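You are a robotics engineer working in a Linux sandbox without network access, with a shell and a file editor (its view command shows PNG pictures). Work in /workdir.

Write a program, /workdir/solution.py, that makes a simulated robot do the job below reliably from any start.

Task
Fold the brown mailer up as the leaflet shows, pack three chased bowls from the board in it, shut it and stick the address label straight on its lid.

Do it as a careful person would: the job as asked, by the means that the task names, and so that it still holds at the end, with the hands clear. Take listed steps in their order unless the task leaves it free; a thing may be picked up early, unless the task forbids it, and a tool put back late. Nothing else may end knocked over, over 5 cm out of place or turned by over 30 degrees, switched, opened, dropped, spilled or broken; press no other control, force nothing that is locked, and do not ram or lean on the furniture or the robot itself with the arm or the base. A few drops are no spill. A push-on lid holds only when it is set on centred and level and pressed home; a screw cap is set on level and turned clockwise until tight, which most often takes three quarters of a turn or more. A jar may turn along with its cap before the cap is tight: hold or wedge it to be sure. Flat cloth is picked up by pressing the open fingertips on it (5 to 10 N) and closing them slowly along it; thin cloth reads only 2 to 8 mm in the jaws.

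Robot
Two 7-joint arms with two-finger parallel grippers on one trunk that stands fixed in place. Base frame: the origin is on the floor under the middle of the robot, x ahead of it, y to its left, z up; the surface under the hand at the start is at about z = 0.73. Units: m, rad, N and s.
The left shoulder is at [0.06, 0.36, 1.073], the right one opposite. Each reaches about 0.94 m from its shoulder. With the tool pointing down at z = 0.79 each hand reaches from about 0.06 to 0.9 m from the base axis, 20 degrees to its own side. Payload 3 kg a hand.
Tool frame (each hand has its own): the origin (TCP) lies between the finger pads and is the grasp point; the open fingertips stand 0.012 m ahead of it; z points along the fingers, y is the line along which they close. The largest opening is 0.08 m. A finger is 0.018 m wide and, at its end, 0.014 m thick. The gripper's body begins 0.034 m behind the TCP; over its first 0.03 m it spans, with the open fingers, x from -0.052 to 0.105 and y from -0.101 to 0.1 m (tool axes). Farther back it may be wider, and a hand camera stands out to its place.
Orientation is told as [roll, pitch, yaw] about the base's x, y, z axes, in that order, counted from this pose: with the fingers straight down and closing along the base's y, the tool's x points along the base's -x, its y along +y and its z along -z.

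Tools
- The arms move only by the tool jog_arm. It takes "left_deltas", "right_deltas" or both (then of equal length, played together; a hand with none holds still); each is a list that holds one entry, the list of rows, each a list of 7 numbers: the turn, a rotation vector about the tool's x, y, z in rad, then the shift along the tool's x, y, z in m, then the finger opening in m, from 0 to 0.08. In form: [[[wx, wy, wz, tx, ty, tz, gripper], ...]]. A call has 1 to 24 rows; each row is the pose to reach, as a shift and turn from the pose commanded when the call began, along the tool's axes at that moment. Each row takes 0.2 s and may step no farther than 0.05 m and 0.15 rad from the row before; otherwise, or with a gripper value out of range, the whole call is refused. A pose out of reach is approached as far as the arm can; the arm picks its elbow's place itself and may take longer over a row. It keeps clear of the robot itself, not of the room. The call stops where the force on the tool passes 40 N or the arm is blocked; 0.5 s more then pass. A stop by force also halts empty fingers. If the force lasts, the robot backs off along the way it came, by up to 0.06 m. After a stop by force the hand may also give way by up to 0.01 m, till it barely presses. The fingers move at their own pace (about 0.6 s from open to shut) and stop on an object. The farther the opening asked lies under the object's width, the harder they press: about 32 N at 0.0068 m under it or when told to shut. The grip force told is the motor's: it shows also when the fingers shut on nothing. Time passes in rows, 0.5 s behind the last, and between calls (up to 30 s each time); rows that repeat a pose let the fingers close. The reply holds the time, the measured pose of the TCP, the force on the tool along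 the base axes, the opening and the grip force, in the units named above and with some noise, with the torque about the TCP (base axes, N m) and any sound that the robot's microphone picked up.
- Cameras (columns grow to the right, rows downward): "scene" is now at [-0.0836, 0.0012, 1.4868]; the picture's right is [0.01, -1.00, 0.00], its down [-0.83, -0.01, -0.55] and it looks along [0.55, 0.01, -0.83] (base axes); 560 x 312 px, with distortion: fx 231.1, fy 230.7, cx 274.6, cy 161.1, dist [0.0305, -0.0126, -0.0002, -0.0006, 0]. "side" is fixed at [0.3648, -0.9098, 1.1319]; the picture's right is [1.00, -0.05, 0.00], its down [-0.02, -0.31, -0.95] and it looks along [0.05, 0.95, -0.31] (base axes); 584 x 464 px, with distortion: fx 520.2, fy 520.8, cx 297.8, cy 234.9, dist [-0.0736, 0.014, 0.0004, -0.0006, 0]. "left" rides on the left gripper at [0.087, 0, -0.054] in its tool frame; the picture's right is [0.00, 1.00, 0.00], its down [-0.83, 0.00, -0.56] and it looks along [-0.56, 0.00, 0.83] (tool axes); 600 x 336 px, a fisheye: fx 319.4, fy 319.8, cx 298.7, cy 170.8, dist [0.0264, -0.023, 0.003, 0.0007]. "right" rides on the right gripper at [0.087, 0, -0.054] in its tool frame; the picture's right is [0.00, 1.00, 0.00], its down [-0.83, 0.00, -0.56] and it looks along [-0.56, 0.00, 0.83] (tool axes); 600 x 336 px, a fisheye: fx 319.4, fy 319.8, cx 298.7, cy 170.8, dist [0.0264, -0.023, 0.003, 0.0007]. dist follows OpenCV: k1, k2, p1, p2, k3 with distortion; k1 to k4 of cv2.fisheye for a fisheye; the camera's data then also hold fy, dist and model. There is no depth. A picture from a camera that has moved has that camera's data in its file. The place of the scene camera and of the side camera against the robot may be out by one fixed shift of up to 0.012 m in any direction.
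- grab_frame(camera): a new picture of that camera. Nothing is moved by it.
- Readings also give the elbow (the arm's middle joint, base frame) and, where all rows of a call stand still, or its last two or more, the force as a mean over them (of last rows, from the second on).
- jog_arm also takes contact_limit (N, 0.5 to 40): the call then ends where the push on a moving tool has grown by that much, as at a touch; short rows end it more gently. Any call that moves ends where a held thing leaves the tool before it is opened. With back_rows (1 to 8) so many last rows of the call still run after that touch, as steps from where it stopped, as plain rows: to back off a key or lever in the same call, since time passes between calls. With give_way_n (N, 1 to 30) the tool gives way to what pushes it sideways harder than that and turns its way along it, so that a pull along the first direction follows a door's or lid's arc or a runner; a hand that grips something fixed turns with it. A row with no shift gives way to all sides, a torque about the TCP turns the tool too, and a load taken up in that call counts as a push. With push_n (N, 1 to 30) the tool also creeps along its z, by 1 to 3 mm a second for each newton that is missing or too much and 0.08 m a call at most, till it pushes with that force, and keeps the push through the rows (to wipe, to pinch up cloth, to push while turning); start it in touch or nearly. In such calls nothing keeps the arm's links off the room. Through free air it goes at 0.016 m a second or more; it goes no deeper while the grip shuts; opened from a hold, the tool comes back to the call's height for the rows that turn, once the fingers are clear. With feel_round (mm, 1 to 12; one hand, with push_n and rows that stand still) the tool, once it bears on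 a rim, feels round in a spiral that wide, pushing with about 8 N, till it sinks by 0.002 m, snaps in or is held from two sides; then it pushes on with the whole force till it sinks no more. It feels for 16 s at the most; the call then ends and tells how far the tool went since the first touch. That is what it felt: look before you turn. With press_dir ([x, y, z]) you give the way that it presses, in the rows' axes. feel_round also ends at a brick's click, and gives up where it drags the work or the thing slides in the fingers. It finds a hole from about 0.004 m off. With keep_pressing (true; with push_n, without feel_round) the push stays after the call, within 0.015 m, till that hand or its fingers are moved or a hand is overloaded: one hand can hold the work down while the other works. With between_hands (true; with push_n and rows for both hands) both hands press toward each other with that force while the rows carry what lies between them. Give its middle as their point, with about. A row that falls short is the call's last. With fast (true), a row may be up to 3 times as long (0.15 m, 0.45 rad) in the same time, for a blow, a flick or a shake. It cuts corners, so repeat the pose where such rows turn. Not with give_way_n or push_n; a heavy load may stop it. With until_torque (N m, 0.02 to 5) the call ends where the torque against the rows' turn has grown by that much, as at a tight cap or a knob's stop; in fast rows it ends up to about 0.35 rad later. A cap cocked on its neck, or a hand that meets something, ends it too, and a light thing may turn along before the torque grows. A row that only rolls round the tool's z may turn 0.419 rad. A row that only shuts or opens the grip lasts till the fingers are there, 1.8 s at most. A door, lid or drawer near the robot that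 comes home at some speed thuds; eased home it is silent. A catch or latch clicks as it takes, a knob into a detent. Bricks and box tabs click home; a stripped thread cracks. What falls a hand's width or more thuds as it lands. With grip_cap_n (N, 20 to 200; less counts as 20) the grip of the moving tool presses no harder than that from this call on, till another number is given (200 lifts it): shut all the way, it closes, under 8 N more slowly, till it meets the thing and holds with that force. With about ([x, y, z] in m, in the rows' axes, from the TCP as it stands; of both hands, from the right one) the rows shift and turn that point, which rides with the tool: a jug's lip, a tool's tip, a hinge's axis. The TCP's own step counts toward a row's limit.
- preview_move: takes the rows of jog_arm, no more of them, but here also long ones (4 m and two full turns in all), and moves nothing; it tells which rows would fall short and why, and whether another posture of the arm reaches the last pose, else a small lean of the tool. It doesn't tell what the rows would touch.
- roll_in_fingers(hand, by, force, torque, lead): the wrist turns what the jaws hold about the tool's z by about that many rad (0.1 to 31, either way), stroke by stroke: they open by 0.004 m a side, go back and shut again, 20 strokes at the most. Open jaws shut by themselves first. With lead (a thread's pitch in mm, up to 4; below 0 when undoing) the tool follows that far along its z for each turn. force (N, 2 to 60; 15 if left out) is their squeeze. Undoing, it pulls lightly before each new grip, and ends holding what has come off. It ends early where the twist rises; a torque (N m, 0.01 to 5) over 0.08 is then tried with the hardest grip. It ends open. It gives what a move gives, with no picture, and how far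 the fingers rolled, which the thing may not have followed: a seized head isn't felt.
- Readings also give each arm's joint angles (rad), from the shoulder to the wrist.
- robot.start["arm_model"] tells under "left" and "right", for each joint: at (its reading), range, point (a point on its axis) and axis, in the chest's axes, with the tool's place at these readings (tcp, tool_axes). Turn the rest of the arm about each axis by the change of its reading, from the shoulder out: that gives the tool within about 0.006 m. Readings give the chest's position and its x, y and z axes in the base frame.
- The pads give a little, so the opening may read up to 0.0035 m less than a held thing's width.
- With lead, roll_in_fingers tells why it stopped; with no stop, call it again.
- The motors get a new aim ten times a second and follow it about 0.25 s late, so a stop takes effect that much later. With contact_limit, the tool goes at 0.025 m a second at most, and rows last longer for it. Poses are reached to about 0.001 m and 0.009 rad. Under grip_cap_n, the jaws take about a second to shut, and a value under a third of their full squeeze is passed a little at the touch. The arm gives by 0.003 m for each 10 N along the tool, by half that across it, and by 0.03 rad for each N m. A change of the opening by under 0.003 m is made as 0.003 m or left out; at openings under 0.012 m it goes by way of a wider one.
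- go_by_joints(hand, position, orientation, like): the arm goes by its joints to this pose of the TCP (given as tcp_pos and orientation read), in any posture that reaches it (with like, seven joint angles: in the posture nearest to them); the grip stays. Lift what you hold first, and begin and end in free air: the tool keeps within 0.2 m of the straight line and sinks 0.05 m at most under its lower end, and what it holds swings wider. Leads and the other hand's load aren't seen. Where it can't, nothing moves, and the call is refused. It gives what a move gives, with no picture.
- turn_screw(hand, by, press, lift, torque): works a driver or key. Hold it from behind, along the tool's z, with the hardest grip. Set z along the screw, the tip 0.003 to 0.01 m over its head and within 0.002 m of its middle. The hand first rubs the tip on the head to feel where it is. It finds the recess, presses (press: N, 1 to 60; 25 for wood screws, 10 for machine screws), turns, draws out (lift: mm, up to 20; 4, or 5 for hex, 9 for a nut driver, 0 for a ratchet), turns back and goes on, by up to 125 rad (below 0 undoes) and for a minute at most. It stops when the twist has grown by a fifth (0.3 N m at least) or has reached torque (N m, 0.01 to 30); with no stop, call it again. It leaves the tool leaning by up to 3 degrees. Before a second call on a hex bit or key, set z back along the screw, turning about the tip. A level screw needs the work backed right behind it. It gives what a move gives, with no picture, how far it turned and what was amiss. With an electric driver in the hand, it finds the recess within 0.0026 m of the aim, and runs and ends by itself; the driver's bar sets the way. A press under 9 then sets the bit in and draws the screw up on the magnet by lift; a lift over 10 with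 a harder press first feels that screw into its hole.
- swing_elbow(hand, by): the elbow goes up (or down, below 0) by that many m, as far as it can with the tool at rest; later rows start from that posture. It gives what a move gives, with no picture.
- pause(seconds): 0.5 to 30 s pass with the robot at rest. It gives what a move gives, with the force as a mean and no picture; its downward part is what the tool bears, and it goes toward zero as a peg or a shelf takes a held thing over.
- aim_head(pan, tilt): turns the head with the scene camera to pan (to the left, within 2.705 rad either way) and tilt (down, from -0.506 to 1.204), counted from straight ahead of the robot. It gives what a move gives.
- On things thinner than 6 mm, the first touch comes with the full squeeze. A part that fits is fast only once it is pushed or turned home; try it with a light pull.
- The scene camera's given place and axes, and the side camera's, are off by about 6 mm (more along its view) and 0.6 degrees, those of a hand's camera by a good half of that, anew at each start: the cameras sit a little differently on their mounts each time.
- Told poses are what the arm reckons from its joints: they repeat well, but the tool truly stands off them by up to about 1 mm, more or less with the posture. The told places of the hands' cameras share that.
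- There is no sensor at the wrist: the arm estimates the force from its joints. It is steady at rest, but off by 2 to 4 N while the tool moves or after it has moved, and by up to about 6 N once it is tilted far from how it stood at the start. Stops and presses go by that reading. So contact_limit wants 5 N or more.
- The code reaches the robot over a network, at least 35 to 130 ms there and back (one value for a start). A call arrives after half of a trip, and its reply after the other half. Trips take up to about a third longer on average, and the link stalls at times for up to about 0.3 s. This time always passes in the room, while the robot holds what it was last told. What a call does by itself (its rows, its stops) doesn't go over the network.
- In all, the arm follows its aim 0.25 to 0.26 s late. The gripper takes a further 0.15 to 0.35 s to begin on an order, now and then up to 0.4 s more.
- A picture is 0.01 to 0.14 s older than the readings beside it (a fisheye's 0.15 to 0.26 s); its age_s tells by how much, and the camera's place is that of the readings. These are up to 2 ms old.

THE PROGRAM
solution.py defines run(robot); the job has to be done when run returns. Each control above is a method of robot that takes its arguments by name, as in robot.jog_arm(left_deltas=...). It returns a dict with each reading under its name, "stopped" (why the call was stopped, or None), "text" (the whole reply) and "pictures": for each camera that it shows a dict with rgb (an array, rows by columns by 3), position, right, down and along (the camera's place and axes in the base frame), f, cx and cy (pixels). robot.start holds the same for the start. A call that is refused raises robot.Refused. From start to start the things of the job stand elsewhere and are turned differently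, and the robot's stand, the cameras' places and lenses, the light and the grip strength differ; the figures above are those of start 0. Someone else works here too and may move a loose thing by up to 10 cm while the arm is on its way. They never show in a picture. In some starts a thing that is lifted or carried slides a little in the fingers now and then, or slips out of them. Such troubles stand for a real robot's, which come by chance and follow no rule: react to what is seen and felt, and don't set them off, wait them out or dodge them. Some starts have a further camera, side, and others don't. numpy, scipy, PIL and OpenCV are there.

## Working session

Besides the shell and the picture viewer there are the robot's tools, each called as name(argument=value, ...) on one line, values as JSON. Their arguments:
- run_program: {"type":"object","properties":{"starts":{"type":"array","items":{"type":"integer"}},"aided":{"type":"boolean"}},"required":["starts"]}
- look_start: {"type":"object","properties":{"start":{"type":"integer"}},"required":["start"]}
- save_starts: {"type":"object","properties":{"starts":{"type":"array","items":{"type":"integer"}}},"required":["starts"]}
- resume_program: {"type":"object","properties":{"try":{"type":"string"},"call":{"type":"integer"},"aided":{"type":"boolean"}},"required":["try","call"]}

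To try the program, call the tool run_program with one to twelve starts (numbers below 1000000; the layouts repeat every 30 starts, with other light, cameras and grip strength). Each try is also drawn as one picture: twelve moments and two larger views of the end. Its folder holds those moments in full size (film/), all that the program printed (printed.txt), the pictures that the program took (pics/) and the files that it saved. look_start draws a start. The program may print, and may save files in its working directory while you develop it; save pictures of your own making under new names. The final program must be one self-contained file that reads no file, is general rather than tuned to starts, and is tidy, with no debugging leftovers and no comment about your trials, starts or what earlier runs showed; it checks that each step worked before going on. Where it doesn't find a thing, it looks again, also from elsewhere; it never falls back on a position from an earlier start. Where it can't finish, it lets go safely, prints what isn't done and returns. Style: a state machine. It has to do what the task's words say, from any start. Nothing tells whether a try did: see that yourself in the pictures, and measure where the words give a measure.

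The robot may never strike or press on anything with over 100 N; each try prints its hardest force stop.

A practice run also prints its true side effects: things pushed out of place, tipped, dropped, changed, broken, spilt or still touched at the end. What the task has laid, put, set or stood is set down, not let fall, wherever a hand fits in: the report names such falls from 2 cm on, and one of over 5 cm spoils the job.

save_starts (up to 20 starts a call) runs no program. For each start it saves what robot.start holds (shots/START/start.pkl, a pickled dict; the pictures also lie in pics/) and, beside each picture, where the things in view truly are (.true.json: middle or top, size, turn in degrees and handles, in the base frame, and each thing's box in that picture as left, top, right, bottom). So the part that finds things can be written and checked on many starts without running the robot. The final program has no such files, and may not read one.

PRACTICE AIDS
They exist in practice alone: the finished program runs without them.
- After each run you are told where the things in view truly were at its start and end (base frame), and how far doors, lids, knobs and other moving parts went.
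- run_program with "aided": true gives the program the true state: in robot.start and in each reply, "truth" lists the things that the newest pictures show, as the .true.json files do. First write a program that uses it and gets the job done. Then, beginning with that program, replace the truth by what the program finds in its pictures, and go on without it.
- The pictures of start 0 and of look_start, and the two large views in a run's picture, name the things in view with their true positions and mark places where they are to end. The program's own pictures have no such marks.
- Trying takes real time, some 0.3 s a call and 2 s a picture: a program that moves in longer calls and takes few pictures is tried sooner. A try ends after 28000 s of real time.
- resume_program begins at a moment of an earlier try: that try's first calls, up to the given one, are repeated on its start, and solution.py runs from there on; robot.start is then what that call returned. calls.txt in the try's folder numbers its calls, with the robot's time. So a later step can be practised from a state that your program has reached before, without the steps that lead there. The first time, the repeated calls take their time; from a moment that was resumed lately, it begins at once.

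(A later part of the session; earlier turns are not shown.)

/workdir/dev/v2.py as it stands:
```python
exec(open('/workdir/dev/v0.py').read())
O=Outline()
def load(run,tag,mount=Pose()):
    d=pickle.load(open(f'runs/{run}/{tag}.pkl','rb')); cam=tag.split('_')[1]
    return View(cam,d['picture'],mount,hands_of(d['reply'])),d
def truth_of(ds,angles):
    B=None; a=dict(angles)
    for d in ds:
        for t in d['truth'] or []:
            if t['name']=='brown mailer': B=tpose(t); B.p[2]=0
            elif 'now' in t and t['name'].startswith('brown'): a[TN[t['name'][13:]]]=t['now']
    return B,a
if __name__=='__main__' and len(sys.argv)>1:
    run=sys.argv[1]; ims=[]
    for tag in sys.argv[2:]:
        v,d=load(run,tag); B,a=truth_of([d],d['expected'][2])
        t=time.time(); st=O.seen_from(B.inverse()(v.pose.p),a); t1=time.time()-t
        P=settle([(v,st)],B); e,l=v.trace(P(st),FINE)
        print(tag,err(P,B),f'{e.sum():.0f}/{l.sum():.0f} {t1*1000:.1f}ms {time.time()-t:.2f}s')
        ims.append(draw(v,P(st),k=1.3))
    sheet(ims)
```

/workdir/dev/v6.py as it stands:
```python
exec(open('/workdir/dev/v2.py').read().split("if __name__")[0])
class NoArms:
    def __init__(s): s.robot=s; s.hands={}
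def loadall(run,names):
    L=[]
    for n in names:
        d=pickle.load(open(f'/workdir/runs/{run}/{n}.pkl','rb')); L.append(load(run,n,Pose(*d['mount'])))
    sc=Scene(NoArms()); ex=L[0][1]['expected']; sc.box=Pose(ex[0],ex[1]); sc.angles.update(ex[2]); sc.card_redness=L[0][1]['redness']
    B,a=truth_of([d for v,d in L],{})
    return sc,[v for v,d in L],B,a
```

View /workdir/v/s.png

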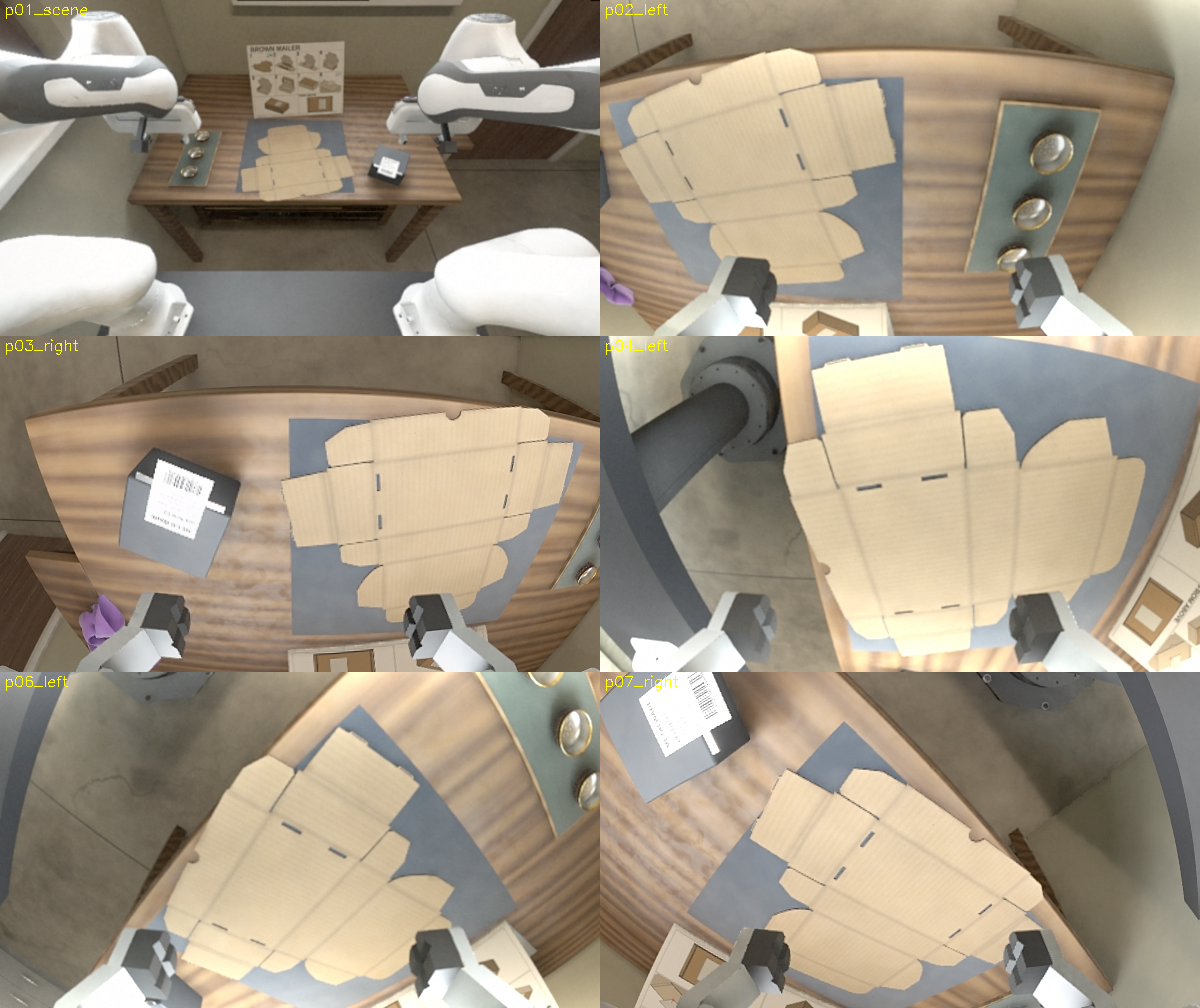

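```bash
cd /workdir && wc -l src/*.py && cat src/d_scene.py
```

```text
  168 src/a_geo.py
  272 src/b_arms.py
  196 src/c_moves.py
   77 src/d_layout.py
  199 src/d_scene.py
  200 src/d_view.py
  749 src/e_job.py
 1861 total


# ---------------------------------------------------------------- seeing

MOUNT_PLAY = vec(2, 2, 5, 0.35, 0.35, 0.35)     # how far a hand's camera may sit off its told place and axes
CLEARLY_SEEN = 0.5                              # share of an outline along which edges must run
BOWL_RIM = strokes_of(circle(BOWL_RADIUS - 1), 4)
BOWL_SEATS = [vec(0, y, BOWL_HEIGHT) for y in (-95, 0, 95)]
LADEN_BOARD = np.vstack([strokes_of(rectangle(BOARD), 4)] + [BOWL_RIM + seat for seat in BOWL_SEATS])
TRAVEL = {"front": (0, 125), "back": (0, 110), "lid": (0, 92), "tuck": (0, 125),
          "ear": (-60, 115), "outer": (0, 90), "top": (0, 90), "wing": (0, 110)}
LABEL_RIM = strokes_of(rectangle(LABEL), 3)


def clearness(sights, pose):
    """The share of the outlines in view along which the pictures show an edge."""
    edge, length = np.sum([[values.sum() for values in view.trace(pose(strokes), FINE)] for view, strokes in sights], 0)
    return edge / (length + 30)


def locate(sights, near, reach, turns, spacing, blur=COARSE):
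    """The best pose within reach for outlines that are each paired with a view, or None if none fits."""
    poses = [settle(sights, pose) for pose in [near] + search(sights, near, reach, turns, spacing, blur=blur)]
    best = max(poses, key=lambda pose: support(sights, pose, FINE))
    return best if clearness(sights, best) > CLEARLY_SEEN else None


def is_apart(bowl, others):
    return all(np.linalg.norm(bowl - other) > 1.3 * BOWL_RADIUS for other in others)


def in_all(views, strokes):
    return [(view, strokes) for view in views]


class Scene(Layout):
    """Keeps the layout up to date from pictures."""

    def __init__(self, arms):
        super().__init__()
        self.arms, self.outline = arms, Outline()
        self.mounts = {camera: Pose() for camera in ("scene", *HAND.values())}
        self.card_redness = {}

    def view(self, camera):
        picture = self.arms.robot.grab_frame(camera=camera)["pictures"][camera]
        return View(camera, picture, self.mounts[camera], self.arms.hands.values())

    def views(self, *sides):
        self.arms.wait(0.5)
        return [self.view(HAND[side]) for side in sides]

    def sights(self, views, angles):
        return [(view, self.outline.seen_from(self.box.inverse()(view.pose.p), angles)) for view in views]

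    # ---- the first look round

    def find_blank(self, tilt):
        """Finds the flat blank roughly with the head's camera, and returns the view."""
        self.arms.read(self.arms.robot.aim_head(pan=0, tilt=tilt))
        self.arms.wait(0.5)
        view = self.view("scene")
        box = locate(self.sights([view], {}), flat(0, 520), (220, 230), np.arange(-180, 180, 6), 12, MEDIUM)
        if not box:
            raise Failed("the blank is not to be seen")
        self.box = box
        return view

    def take_stock(self, overview, views):
        """Finds all things from an overview and from views of the hands' cameras, which it calibrates."""
        rough = self.box
        self.box = locate(self.sights(views, {}), rough, (120, 120), np.arange(-12, 13, 3), 10) or rough
        self.calibrate(views)
        if any(clearness([sight], self.box) < CLEARLY_SEEN for sight in self.sights(views, {})):
            raise Failed("the views of the blank do not agree")
        overview.pose = self.box @ rough.inverse() @ overview.pose
        self.card_redness = {view.camera: np.median(view.redness(self.box(circle(45)))) for view in views}
        self.edge = self.find_edge(views)
        views = [overview, *views]
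        self.board = locate(in_all(views, LADEN_BOARD), flat(-360, self.edge + 200, 0, BOARD_HEIGHT),
                            (170, 170), np.arange(-90, 90, 5), 8)
        label = locate(in_all([view.of_white() for view in views], LABEL_RIM),
                       flat(320, self.edge + 150, 0, LABEL_HEIGHT), (176, 176), np.arange(-90, 90, 10), 8)
        if not (self.board and label):
            raise Failed("the board or the label is not to be seen")
        self.loose = list(self.board(BOWL_SEATS))
        self.set_label(label)

    def set_label(self, label):
        self.label, self.feeder = label, label @ Pose((0, FEEDER_BEHIND_LABEL, 0))

    def calibrate(self, views):
        """Fits the blank's pose together with how the hands' cameras truly sit on their mounts."""
        sights, start = self.sights(views, {}), self.box

        def assume(values):
            self.box = nudged(start, *values[:3] * (10, 10, 3))
            for camera, offset in zip(HAND.values(), values[3:].reshape(2, 6) * MOUNT_PLAY):
                self.mounts[camera] = Pose(offset[:3], Rotation.from_rotvec(offset[3:], degrees=True).as_matrix())
            for view in views:
                view.pose = view.told @ self.mounts[view.camera]

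        def pixels(values):
            assume(values)
            return np.concatenate([view.project(self.box(strokes)).ravel() for view, strokes in sights])

        def fit(values, blur):
            assume(values)
            return support(sights, self.box, blur) - 5 / blur * values @ values

        values = np.zeros(15)
        slopes = np.array([pixels(step) - pixels(values) for step in np.eye(15)])
        even = np.linalg.inv(np.linalg.cholesky(slopes @ slopes.T / slopes.shape[1] + 0.002 * np.eye(15)))
        for blur in (COARSE, MEDIUM, FINE):
            values += climb(lambda change: fit(values + change @ even, blur), 15) @ even
        assume(values)

    def find_edge(self, views):
        """The depth of the table's front edge: where its wood, redder than the card, begins."""
        x, y, _ = self.box.p
        depths = np.arange(y - 380, y - 20)
        grid = np.stack(np.meshgrid(np.arange(x - 300, x + 301, 10), depths, 0), -1)[:, :, 0]
        bare = self.outline.panel_at(self.box.inverse()(grid)) < 0
        wood = shown = 0
        for view in views:
            weight = view.shows(grid) * bare * (depths < view.pose.p[1])[:, None]
            wood += (weight * (view.redness(grid) > self.card_redness[view.camera] - 0.08)).sum(1)
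            shown += weight.sum(1)
        rise = np.correlate(wood / (shown + 5), [-1 / 30] * 30 + [1 / 10] * 10)
        if rise.max() < 0.5:
            raise Failed("the table's edge is not to be seen")
        return depths[rise.argmax() + 30] - 0.5

    # ---- keeping track

    def follow(self, views, creases):
        """Updates the mailer's pose and the angles of these creases; those in a tuple share one angle."""
        box = locate(self.sights(views, self.angles), self.box, (120, 120), np.arange(-24, 25, 6), 12)
        if not box:
            raise Failed("the mailer is not to be seen")
        creases = [names if isinstance(names, tuple) else (names,) for names in creases]
        guesses = [(box, (12, 12))] + [(box, (120, 9)), (self.box, (12, 12))] * bool(creases)
        self.box = box
        _, self.box, angles = max((self.refit(views, creases, *guess) for guess in guesses), key=lambda fit: fit[0])
        self.angles.update(angles)

    def refit(self, views, creases, box, reaches):
        """Fits the creases one by one and then the pose, once for each reach. Returns merit, pose and angles."""
        def merit(angles, blur):
            surprise = sum(np.log1p(abs(angles[names[0]] - self.angles[names[0]]) / 3) for names in creases)
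            return support(self.sights(views, angles), box, blur) - 10 * surprise

        def variants(names, reach, step):
            values = np.clip(angles[names[0]] + np.arange(-reach, reach + 1, step), *TRAVEL[names[0].split()[-1]])
            return [{**angles, **dict.fromkeys(names, value)} for value in np.unique(values)]

        angles = self.angles
        for reach in reaches:
            for names in creases:
                angles = max(variants(names, reach, 3), key=lambda angles: merit(angles, MEDIUM))
                angles = max(variants(names, 3, 1), key=lambda angles: merit(angles, FINE))
            box = settle(self.sights(views, angles), box)
        return merit(angles, FINE), box, angles

    def bowls_in(self, view, middle, reach):
        """The middles of golden rims with silver inside them, within reach of `middle` and at its height."""
        def redness(pose, radius):
            return np.median(view.redness(pose(circle(radius))))

        sights, rims = [(view, BOWL_RIM)], []
        poses = [settle(sights, pose) for pose in search(sights, Pose(middle), reach, [0], 4, 10, MEDIUM)]
        for pose in sorted(poses, key=lambda pose: -clearness(sights, pose)):
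            golden = max(redness(pose, 25), redness(pose, 26)) > redness(pose, 14) + 0.15
            if golden and clearness(sights, pose) > CLEARLY_SEEN and is_apart(pose.p, rims):
                rims.append(pose.p)
        return rims

    def find_loose_bowls(self, view):
        """Updates the bowls outside the mailer, as far as the view covers them."""
        def covered(bowl):
            return distance_to(flat(x, y), reach, bowl) < 0 and view.shows(bowl + circle(BOWL_RADIUS)).mean() > 0.8

        x, y, _ = view.pose((0, 0, view.pose.p[2])) + (0, 40, 0)
        reach, seen = (200, 180), []
        for z in (BOARD_HEIGHT, 0):
            seen += [rim for rim in self.bowls_in(view, (x, y, z + BOWL_HEIGHT), reach)
                     if (distance_to(self.board, BOARD, rim) < 0) == (z > 0)
                     and rim[1] > self.edge and not self.is_inside(rim) and is_apart(rim, seen)]
        self.loose = seen + [bowl for bowl in self.loose if is_apart(bowl, seen) and not covered(bowl)]

    def find_packed_bowls(self, view):
        rims = self.bowls_in(view, self.box((0, 0, CARD + BOWL_HEIGHT)), (76, 44))
        self.packed = [self.box.inverse()(rim) for rim in rims if self.is_inside(rim)]

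    def find_label(self, views, near, reach):
        """The label's pose within reach of `near` and in its plane, or None."""
        views = [view.of_white().about(near) for view in views]
        label = locate(in_all(views, LABEL_RIM), Pose(), reach, np.arange(-40, 41, 8), 6)
        return label and near @ label
```

```bash
cd /workdir && cat src/d_view.py && cat dev/v11.py && ls runs | tail -40
```

```text
# ---------------------------------------------------------------- pictures

COARSE, MEDIUM, FINE = 3.5, 1.5, 0.5    # blurs of the edge map, in pixels
FAINT_EDGE = 0.025                      # change of log brightness per pixel
MISSING_EDGE = 0.3                      # what a pixel of outline costs where the picture shows no edge


class View:
    """One picture with the place of its camera, and a map of the edges that it shows."""

    def __init__(self, camera, picture, mount, hands):
        self.camera, self.picture = camera, picture
        axes = np.column_stack([picture[axis] for axis in ("right", "down", "along")])
        self.told = TO_TABLE @ Pose(1000 * np.array(picture["position"]), axes)
        self.pose = self.told @ mount
        self.colours = cv2.GaussianBlur(np.log(np.float32(picture["rgb"]) + 12), (0, 0), 0.7)
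        self.open = self.unblocked(hands)
        self.edges = self.edge_maps(self.colours)

    def edge_maps(self, image):
        dx, dy = (cv2.Sobel(image, -1, *order, scale=1 / 8) for order in ((1, 0), (0, 1)))
        xx, xy, yy = (dx * dx).sum(2), (dx * dy).sum(2), (dy * dy).sum(2)
        energy = cv2.GaussianBlur(xx + yy, (0, 0), 2) + FAINT_EDGE ** 2
        edges = np.dstack([(yy - xx) / energy, -2 * xy / energy, np.ones_like(xx)]) * self.open[..., None]
        return {blur: cv2.GaussianBlur(edges, (0, 0), blur) for blur in (COARSE, MEDIUM, FINE)}

    def of_white(self):
        """The same view with nothing but the edges of white paper, whose print is wiped out."""
        blue = cv2.morphologyEx(self.colours[..., 2], cv2.MORPH_CLOSE, np.ones((5, 5)))
        paper = np.clip(blue - np.median(self.colours[..., 2][self.open > 0]), 0.5, 1.0)
        view = copy.copy(self)
        view.edges = self.edge_maps(np.dstack([paper] * 3))
        return view

    def about(self, frame):
        """The same view, for things that are placed in this frame."""
        view = copy.copy(self)
        view.pose = frame.inverse() @ self.pose
        return view

    def unblocked(self, hands):
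        """The part of the picture that the grippers leave open."""
        mask = np.ones(self.colours.shape[:2], np.uint8)
        corners = np.array(list(np.ndindex(3, 3, 3))) / 2
        for hand in hands:
            for low, high in hand_boxes(hand.width)[:6 if hand.name == self.camera else None]:
                points = hand.pose(low - 2 + corners * (high - low + 4))
                points = points[self.pose.inverse()(points)[:, 2] > 5]
                if len(points):
                    cv2.fillConvexPoly(mask, cv2.convexHull(np.int32(self.project(points))), 0)
        return np.float32(cv2.erode(mask, np.ones((7, 7))))

    def project(self, points):
        local, lens = self.pose.inverse()(points), self.picture["dist"]
        x, y, z = local[..., 0], local[..., 1], local[..., 2]
        if self.picture["model"] == "fisheye":
            radius = np.hypot(x, y) + 1e-9
            angle = np.minimum(np.arctan2(radius, z), 1.4)
            scale = angle * np.polyval([*lens[::-1], 1], angle ** 2) / radius
            x, y = x * scale, y * scale
        else:
            x, y = (np.clip(value / np.maximum(z, 1), -2, 2) for value in (x, y))
            r2 = np.minimum(x * x + y * y, 3)
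            scale = np.polyval([lens[4], lens[1], lens[0], 1], r2)
            x, y = (x * scale + 2 * lens[2] * x * y + lens[3] * (r2 + 2 * x * x),
                    y * scale + 2 * lens[3] * x * y + lens[2] * (r2 + 2 * y * y))
        return np.stack([self.picture["f"] * x + self.picture["cx"], self.picture["fy"] * y + self.picture["cy"]], -1)

    def sample(self, image, pixels):
        rows = np.float32(pixels).reshape(-1, pixels.shape[-2], 2)
        values = [cv2.remap(image, rows[n:n + 30000], None, cv2.INTER_LINEAR) for n in range(0, len(rows), 30000)]
        return np.concatenate(values).reshape(*pixels.shape[:-1], -1)

    def shows(self, points):
        return self.sample(self.open, self.project(points))[..., 0]

    def redness(self, points):
        return self.sample(self.colours, self.project(points)) @ (1, 0, -1)

    def trace(self, strokes, blur):
        """For short strokes (pairs of points): how strongly an edge runs along each, and how much of it is in view."""
        first, last = self.project(strokes[..., 0, :]), self.project(strokes[..., 1, :])
        x, y = np.moveaxis(last - first, -1, 0)
        length = np.hypot(x, y) + 1e-9
        straight, diagonal, shown = np.moveaxis(self.sample(self.edges[blur], (first + last) / 2), -1, 0)
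        return (straight * (x * x - y * y) + diagonal * 2 * x * y) / length, shown * length

    def support(self, strokes, blur):
        """How well the picture bears an outline out, in pixels of edge."""
        if not strokes.size:
            return np.zeros(strokes.shape[:-3])
        edge, length = self.trace(strokes, blur)
        return (edge - MISSING_EDGE * length).sum(-1)


def strokes_of(outline, spacing):
    points, directions = along(outline, spacing)
    return points[:, None] + directions[:, None] * [[-spacing / 2], [spacing / 2]]


def circle(radius):
    return np.array([(radius * cos(angle), radius * sin(angle), 0) for angle in range(0, 360, 10)])


def climb(score, count):
    """The nearest peak of a smooth function of `count` values, starting from zero."""
    def descent(values):
        slope = [(score(values - step) - score(values + step)) / 0.5 for step in 0.25 * np.eye(count)]
        return -score(values), np.array(slope)

    return optimize.minimize(descent, np.zeros(count), jac=True, method="L-BFGS-B", bounds=[(-12, 12)] * count,
                             options={"maxiter": 10 + 2 * count, "maxls": 6, "ftol": 1e-5}).x


def nudged(pose, x, y, yaw):
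    return flat(pose.p[0] + x, pose.p[1] + y, yaw_of(pose) + yaw, pose.p[2])


def support(sights, pose, blur):
    """Sums up how well outlines, each paired with a view, fit at this pose."""
    return sum(view.support(pose(strokes), blur) for view, strokes in sights)


def settle(sights, pose):
    """The pose near the given one at which the outlines fit best."""
    for blur in (COARSE, MEDIUM, FINE):
        pose = nudged(pose, *climb(lambda values: support(sights, nudged(pose, *values), blur), 3))
    return pose


def search(sights, pose, reach, turns, spacing, count=4, blur=COARSE):
    """The `count` best poses, far enough apart, within `reach` (x, y) of the given one and turned by one of `turns`."""
    axes = [np.arange(-size, size + 1, spacing) for size in reach]
    shifts = np.stack(np.meshgrid(*axes, 0, indexing="ij"), -1).reshape(-1, 3)
    sparse = [(view, strokes[::len(strokes) // 100 + 1]) for view, strokes in sights]
    scores = np.array([sum(view.support(nudged(pose, 0, 0, yaw)(strokes) + shifts[:, None, None], blur)
                           for view, strokes in sparse) for yaw in turns])
    found = []
    for _ in range(count):
        row, column = np.unravel_index(scores.argmax(), scores.shape)
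        found.append(nudged(pose, *shifts[column, :2], turns[row]))
        scores[:, np.linalg.norm(shifts - shifts[column], axis=1) < 2.5 * spacing] = -np.inf
    return found


class Outline:
    """The edges and creases of the mailer, cut into short strokes."""

    SPACING, CORNER = 6.0, vec(-230, -130)

    def __init__(self):
        self.chart = np.full((430, 460), -1, np.int32)
        for number, panel in enumerate(PANELS.values()):
            cv2.fillPoly(self.chart, [np.int32(16 * (panel[3][:, :2] - self.CORNER))], number, shift=4)
        pieces = []
        for number, (_, crease, axis, outline) in enumerate(PANELS.values()):
            for point, direction in zip(*along(outline, self.SPACING)):
                outward = np.cross(direction, EZ)
                outward *= 1 if self.panel_at(point - 3 * outward) == number else -1
                beyond = self.panel_at(point + 2 * outward)
                child = beyond if beyond >= 0 and list(PANELS.values())[beyond][0] == list(PANELS)[number] else -1
                if not number or np.linalg.norm(np.cross(point - crease, axis)) > 0.1:
                    pieces.append((number, child, point, direction, outward))
        self.panel, self.child, self.points, self.directions, self.outward = map(np.array, zip(*pieces))

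    def panel_at(self, points):
        column, row = np.moveaxis(np.int32(np.clip(points[..., :2] - self.CORNER + 0.5, 0, (459, 429))), -1, 0)
        return self.chart[row, column]

    def seen_from(self, eye, angles):
        """The strokes that show from `eye`, all in the mailer's frame."""
        poses = fold(angles).values()
        turns, shifts = np.array([pose.R for pose in poses]), np.array([pose.p for pose in poses])
        points, directions, outward = (np.einsum("nij,nj->ni", turns[self.panel], values)
                                       for values in (self.points, self.directions, self.outward))
        points += shifts[self.panel]
        normal, next_normal = turns[self.panel, :, 2], turns[self.child, :, 2]
        facing, next_facing, edge_on = (((eye - points) * way).sum(1)[:, None] > 0 for way in (normal, next_normal, outward))
        bend = (normal * next_normal).sum(1)
        corner = (normal + next_normal) / np.maximum(1 + bend, 0.8)[:, None] * np.where(facing & next_facing, 1, -0.6)
        points += MID * np.where(self.child[:, None] < 0, normal * np.where(facing, 1, -1) * ~edge_on, corner)
        local, eyes = (points - shifts[:, None]) @ turns, (eye - shifts[:, None]) @ turns
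        share = (local[..., 2] - MID) / (local[..., 2] - eyes[..., 2] + 1e-9)
        crossed = self.panel_at(local + share[..., None] * (eyes - local)) == np.arange(len(turns))[:, None]
        hidden = (crossed & (share * np.linalg.norm(eye - points, axis=1) > 2.5) & (share < 1)).any(0)
        shown = ~hidden & ((self.child < 0) | (bend < 0.9))
        return self.apart(eye, points[shown], directions[shown])

    def apart(self, eye, points, directions):
        """Strokes through the points, shortened where they overlap as seen from `eye`, so that no edge counts twice."""
        distance = np.linalg.norm(points - eye, axis=1, keepdims=True)
        rays = (points - eye) / distance
        sideways = np.cross(rays, directions) + 1e-9
        size = np.linalg.norm(sideways, axis=1, keepdims=True)
        across, ahead = sideways / size @ rays.T, np.cross(sideways / size, rays) @ rays.T
        overlap = np.maximum(1 - np.abs(ahead) / (self.SPACING * size / distance).T, 0) * np.exp(-(across / 0.007) ** 2)
        half = directions * self.SPACING / 2 / np.maximum(overlap.sum(1, keepdims=True), 1)
        return np.stack([points - half, points + half], 1)
exec(open('/workdir/dev/v6.py').read())
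import glob
for run in sorted(glob.glob('/workdir/runs/086_*')):
    run=os.path.basename(run)
    for f in sorted(glob.glob(f'/workdir/runs/{run}/p*_left.pkl')):
        d=pickle.load(open(f,'rb'))
        if d['where']!='look:4<fold_side:8': continue
        o=[]
        for cr in ([],['left outer'],['left outer','back','left back ear']):
            sc,vs,B,a=loadall(run,[os.path.basename(f)[:-4]])
            sc.follow(vs,cr); e=B.inverse()@sc.box
            o.append(f'{e.p[0]:.0f},{e.p[1]:.0f},{yaw_of(e):.0f} q{clearness(sc.sights(vs,sc.angles),sc.box):.1f} LO={sc.angles["left outer"]:.0f}')
        print(run,*o,a.get('left outer'),sep=' | '); break
086_start2
086_start20
086_start21
086_start22
086_start27
086_start5
086_start7
086_start8
086_start9
087_start20
088_start20
089_start20
090_start20
091_start20
092_start20
093_start20
094_start20
095_start20
096_start20
097_start20
098_start20
099_start20
100_start20
101_start20
102_start20
103_start20
104_start31
104_start33
104_start34
104_start36
104_start40
104_start41
104_start42
104_start43
104_start44
104_start46
104_start48
104_start49
105_start31
106_start31
```

```bash
cd /workdir && cat dev/v6.py && sed -n 1,140p src/e_job.py
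```

```text
exec(open('/workdir/dev/v2.py').read().split("if __name__")[0])
class NoArms:
    def __init__(s): s.robot=s; s.hands={}
def loadall(run,names):
    L=[]
    for n in names:
        d=pickle.load(open(f'/workdir/runs/{run}/{n}.pkl','rb')); L.append(load(run,n,Pose(*d['mount'])))
    sc=Scene(NoArms()); ex=L[0][1]['expected']; sc.box=Pose(ex[0],ex[1]); sc.angles.update(ex[2]); sc.card_redness=L[0][1]['redness']
    B,a=truth_of([d for v,d in L],{})
    return sc,[v for v,d in L],B,a


# ---------------------------------------------------------------- the job

SAFE_HEIGHT = 235.0             # fingertips this high pass over the upright lid
BOWL_PLACES = [((34, -2), (56, 26)), ((-34, -2), (-56, 26)), ((0, -11), None)]    # set down at, pushed on to
TRIES = 3

State = namedtuple("State", "name action creases is_done")


def ears(side):
    return [part(side, "back ear"), part(side, "front ear")]


class Job:
    def __init__(self, robot):
        self.arms = Arms(robot)
        self.scene = Scene(self.arms)
        self.angles = self.scene.angles
        self.go, self.travel = self.arms.go, self.arms.travel
        self.work, self.wait = self.arms.work, self.arms.wait
        self.troubles = (Failed, robot.Refused)
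        self.holding, self.latched = set(), set()
        self.attempt, self.berth, self.labelled = 0, None, False

    # ---- the state machine

    def states(self):
        """In the leaflet's order: what each state does, which creases it moves and how to tell that it worked."""
        def past(angle, *creases):
            return lambda: all(self.angles[name] > angle for name in creases)

        def side_states(side):
            outer, walls = part(side, "outer"), ["front", "back"] * (side == LEFT)
            return [
                State(f"fold the {HAND[side]} ears in", lambda: self.fold_ears(side), walls + ears(side), past(55, *ears(side))),
                State(f"raise the {HAND[side]} side", lambda: self.raise_side(side), walls + [outer], past(25, outer)),
                State(f"roll the {HAND[side]} side in", lambda: self.fold_side(side), walls + [outer],
                      lambda: side in self.latched and past(78, outer)()),
            ]

        def wing_state(side):
            wing = part(side, "wing")
            return State(f"fold the {wing}", lambda: self.fold_wing(side), [wing], past(78, wing))

        front = ["front", part(LEFT, "front ear"), part(RIGHT, "front ear")]
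        return [
            State("find the things", self.survey, [], lambda: self.scene.loose),
            State("lift the front wall", self.lift_front, front, lambda: self.holding or past(38, "front")()),
            State("crease the front wall", self.crease_front, front, past(88, "front")),
            State("start the back crease", self.crease_back, ["back", "front"], past(12, "back")),
            State("lift the back wall", self.lift_back, ["back"], past(33, "back")),
            State("crease the back wall", self.push_back_over, ["back", "front"], past(76, "back")),
            *side_states(LEFT),
            *side_states(RIGHT),
            State("pack the bowls", self.pack, [], lambda: len(self.scene.packed) >= 3),
            State("fold the tuck flap", self.fold_tuck, ["tuck"], past(55, "tuck")),
            wing_state(LEFT),
            wing_state(RIGHT),
            State("bend the lid forward", self.bend_lid, ["lid"], past(30, "lid")),
            State("shut the lid", self.shut, ["lid"], past(85, "lid")),
            State("stick the label on", self.stick_label, ["lid"], lambda: self.labelled),
        ]

    def run(self):
        states = self.states()
        while states and self.attempt < TRIES:
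            if self.carry_out(states[0]):
                states, self.attempt = states[1:], 0
            else:
                self.attempt += 1
        if states:
            print("Not done:", "; ".join(state.name for state in states))
        self.withdraw()

    def carry_out(self, state):
        """One attempt at a state, followed by a look at what came of it."""
        print(f"{state.name}, attempt {self.attempt + 1}")
        if not (self.succeeds(self.square_up) and self.succeeds(state.action)):
            self.withdraw()
        if (self.scene.loose or self.scene.packed) and not self.succeeds(self.look, *state.creases):
            self.withdraw()
            return False
        return state.is_done()

    def succeeds(self, action, *arguments):
        try:
            action(*arguments)
        except self.troubles as trouble:
            print(f"Trouble: {trouble}")
            return False
        return True

    def withdraw(self):
        """Backs out of the last stroke, lets go of what the hands hold or press and takes them up out of the work."""
        def lift(side):
            hand = self.arms[side]
            if side in self.holding or hand.opening < hand.width - 0.5:
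                self.work({side: [hand.pose, min(hand.width + 20, 80)]}, GENTLE)
            if hand.pose.p[2] < SAFE_HEIGHT - 20:
                back = hand.pose @ Pose((0, 0, -50))
                self.go({side: [back, back.shifted(0, 0, max(SAFE_HEIGHT - back.p[2], 0))]}, 15)

        self.succeeds(self.arms.retrace)
        for side in sorted(HAND, key=lambda side: (side in self.holding, -self.arms[side].pose.p[2])):
            self.succeeds(lift, side)
        self.holding.clear()

    # ---- getting about

    @property
    def box(self):
        return self.scene.box

    def at(self, point, R):
        return self.box @ place(point, R)

    def outward(self, pose, side, x, y, z):
        """The pose shifted along the mailer's axes, x toward this side."""
        return pose.shifted(*self.box.R @ (side * x, y, z))

    def perch(self, side):
        """Where a hand waits and looks at the mailer from."""
        x, y, _ = clear_of_shoulder(side, self.box.p + (side * 160, -110, 0))
        return place((x, y, SAFE_HEIGHT), attitude(side, np.degrees(np.arctan2(y - self.box.p[1] - 40, 160))))

    def rest(self, *sides):
        for side in sides:
            self.travel(side, self.perch(side))

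    def look(self, *creases):
        """Looks at the mailer with the hands that do not hold it."""
        sides = [side for side in (RIGHT, LEFT) if side not in self.holding]
        self.rest(*sides)
        self.scene.follow(self.scene.views(*sides), creases)

    def survey(self):
        self.go({side: [80, place((side * (330 + 30 * self.attempt), 400, 300), attitude(side, -90))] for side in HAND})
        overview, views = self.scene.find_blank(0.9 - 0.1 * self.attempt), []
```

```bash
cd /workdir && ls runs/104_start36 | head -40; ls dev; cat dev/mk3 dev/final; ls runs | awk -F_ '{print $1}' | uniq | tr '\n' ' '
```

```text
calls.txt
film
film.png
log.pkl
out.txt
p01_scene.pkl
p02_left.pkl
p03_right.pkl
p04_left.pkl
p05_right.pkl
p06_left.pkl
p07_right.pkl
p08_scene.pkl
p09_left.pkl
p10_right.pkl
p11_left.pkl
p12_right.pkl
p13_left.pkl
p14_right.pkl
p15_scene.pkl
p16_left.pkl
p17_right.pkl
p18_left.pkl
p19_right.pkl
p20_left.pkl
p21_right.pkl
pics
printed.txt
solution.py
c1.py
c2.py
c3.py
chk.py
dev.py
dev2.py
dq.py
dry.py
dry0.py
dry2.py
dry3.py
dryscene.py
e1.py
e10.py
e11.py
e12.py
e13.py
e14.py
e15.py
e16.py
e17.py
e18.py
e19.py
e2.py
e20.py
e3.py
e4.py
e5.py
e6.py
e7.py
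e8.py
e9.py
e_job_old.py
ed.py
edges.py
fake.py
final
k2.py
kin.py
lg.py
lib0.py
mk
mk2
mk3
o
o1.py
o2.py
o3.py
opt.py
opt_ear.py
r1.py
r2.py
res
scan.py
shadow.py
show.py
stage.py
steps.py
t1.py
t2.py
t3.py
t4.py
t5.py
t6.py
tr.py
truth.py
upto.py
v0.py
v1.py
v10.py
v11.py
v2.py
v3.py
v4.py
v5.py
v6.py
v7.py
v8.py
v9.py
x1.py
x10.py
x11.py
x12.py
x13.py
x2.py
x3.py
x4.py
x5.py
x6.py
x7.py
x8.py
x9.py
#!/bin/bash
cd /workdir; cat src/a_geo.py src/b_arms.py src/c_moves.py src/d_layout.py src/d_view.py src/d_scene.py dev/dev2.py dev/shadow.py src/e_job.py $(for f in "$@"; do echo dev/$f; done) > solution.py; python3 -c "import ast;ast.parse(open('solution.py').read())"
#!/bin/bash
cd /workdir; cat src/a_geo.py src/b_arms.py src/c_moves.py src/d_layout.py src/d_view.py src/d_scene.py src/e_job.py > solution.py; python3 -c "import ast;ast.parse(open('solution.py').read())"
003 004 005 006 007 008 009 010 011 012 013 014 015 016 017 018 019 020 021 022 023 024 025 026 027 028 029 030 031 032 033 034 035 036 037 038 039 040 041 042 043 044 045 046 047 048 049 050 051 052 053 054 055 056 057 058 059 060 061 062 063 064 065 066 067 068 069 070 071 072 073 074 075 076 077 078 079 080 081 082 083 084 085 086 087 088 089 090 091 092 093 094 095 096 097 098 099 100 101 102 103 104 105 106 
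```

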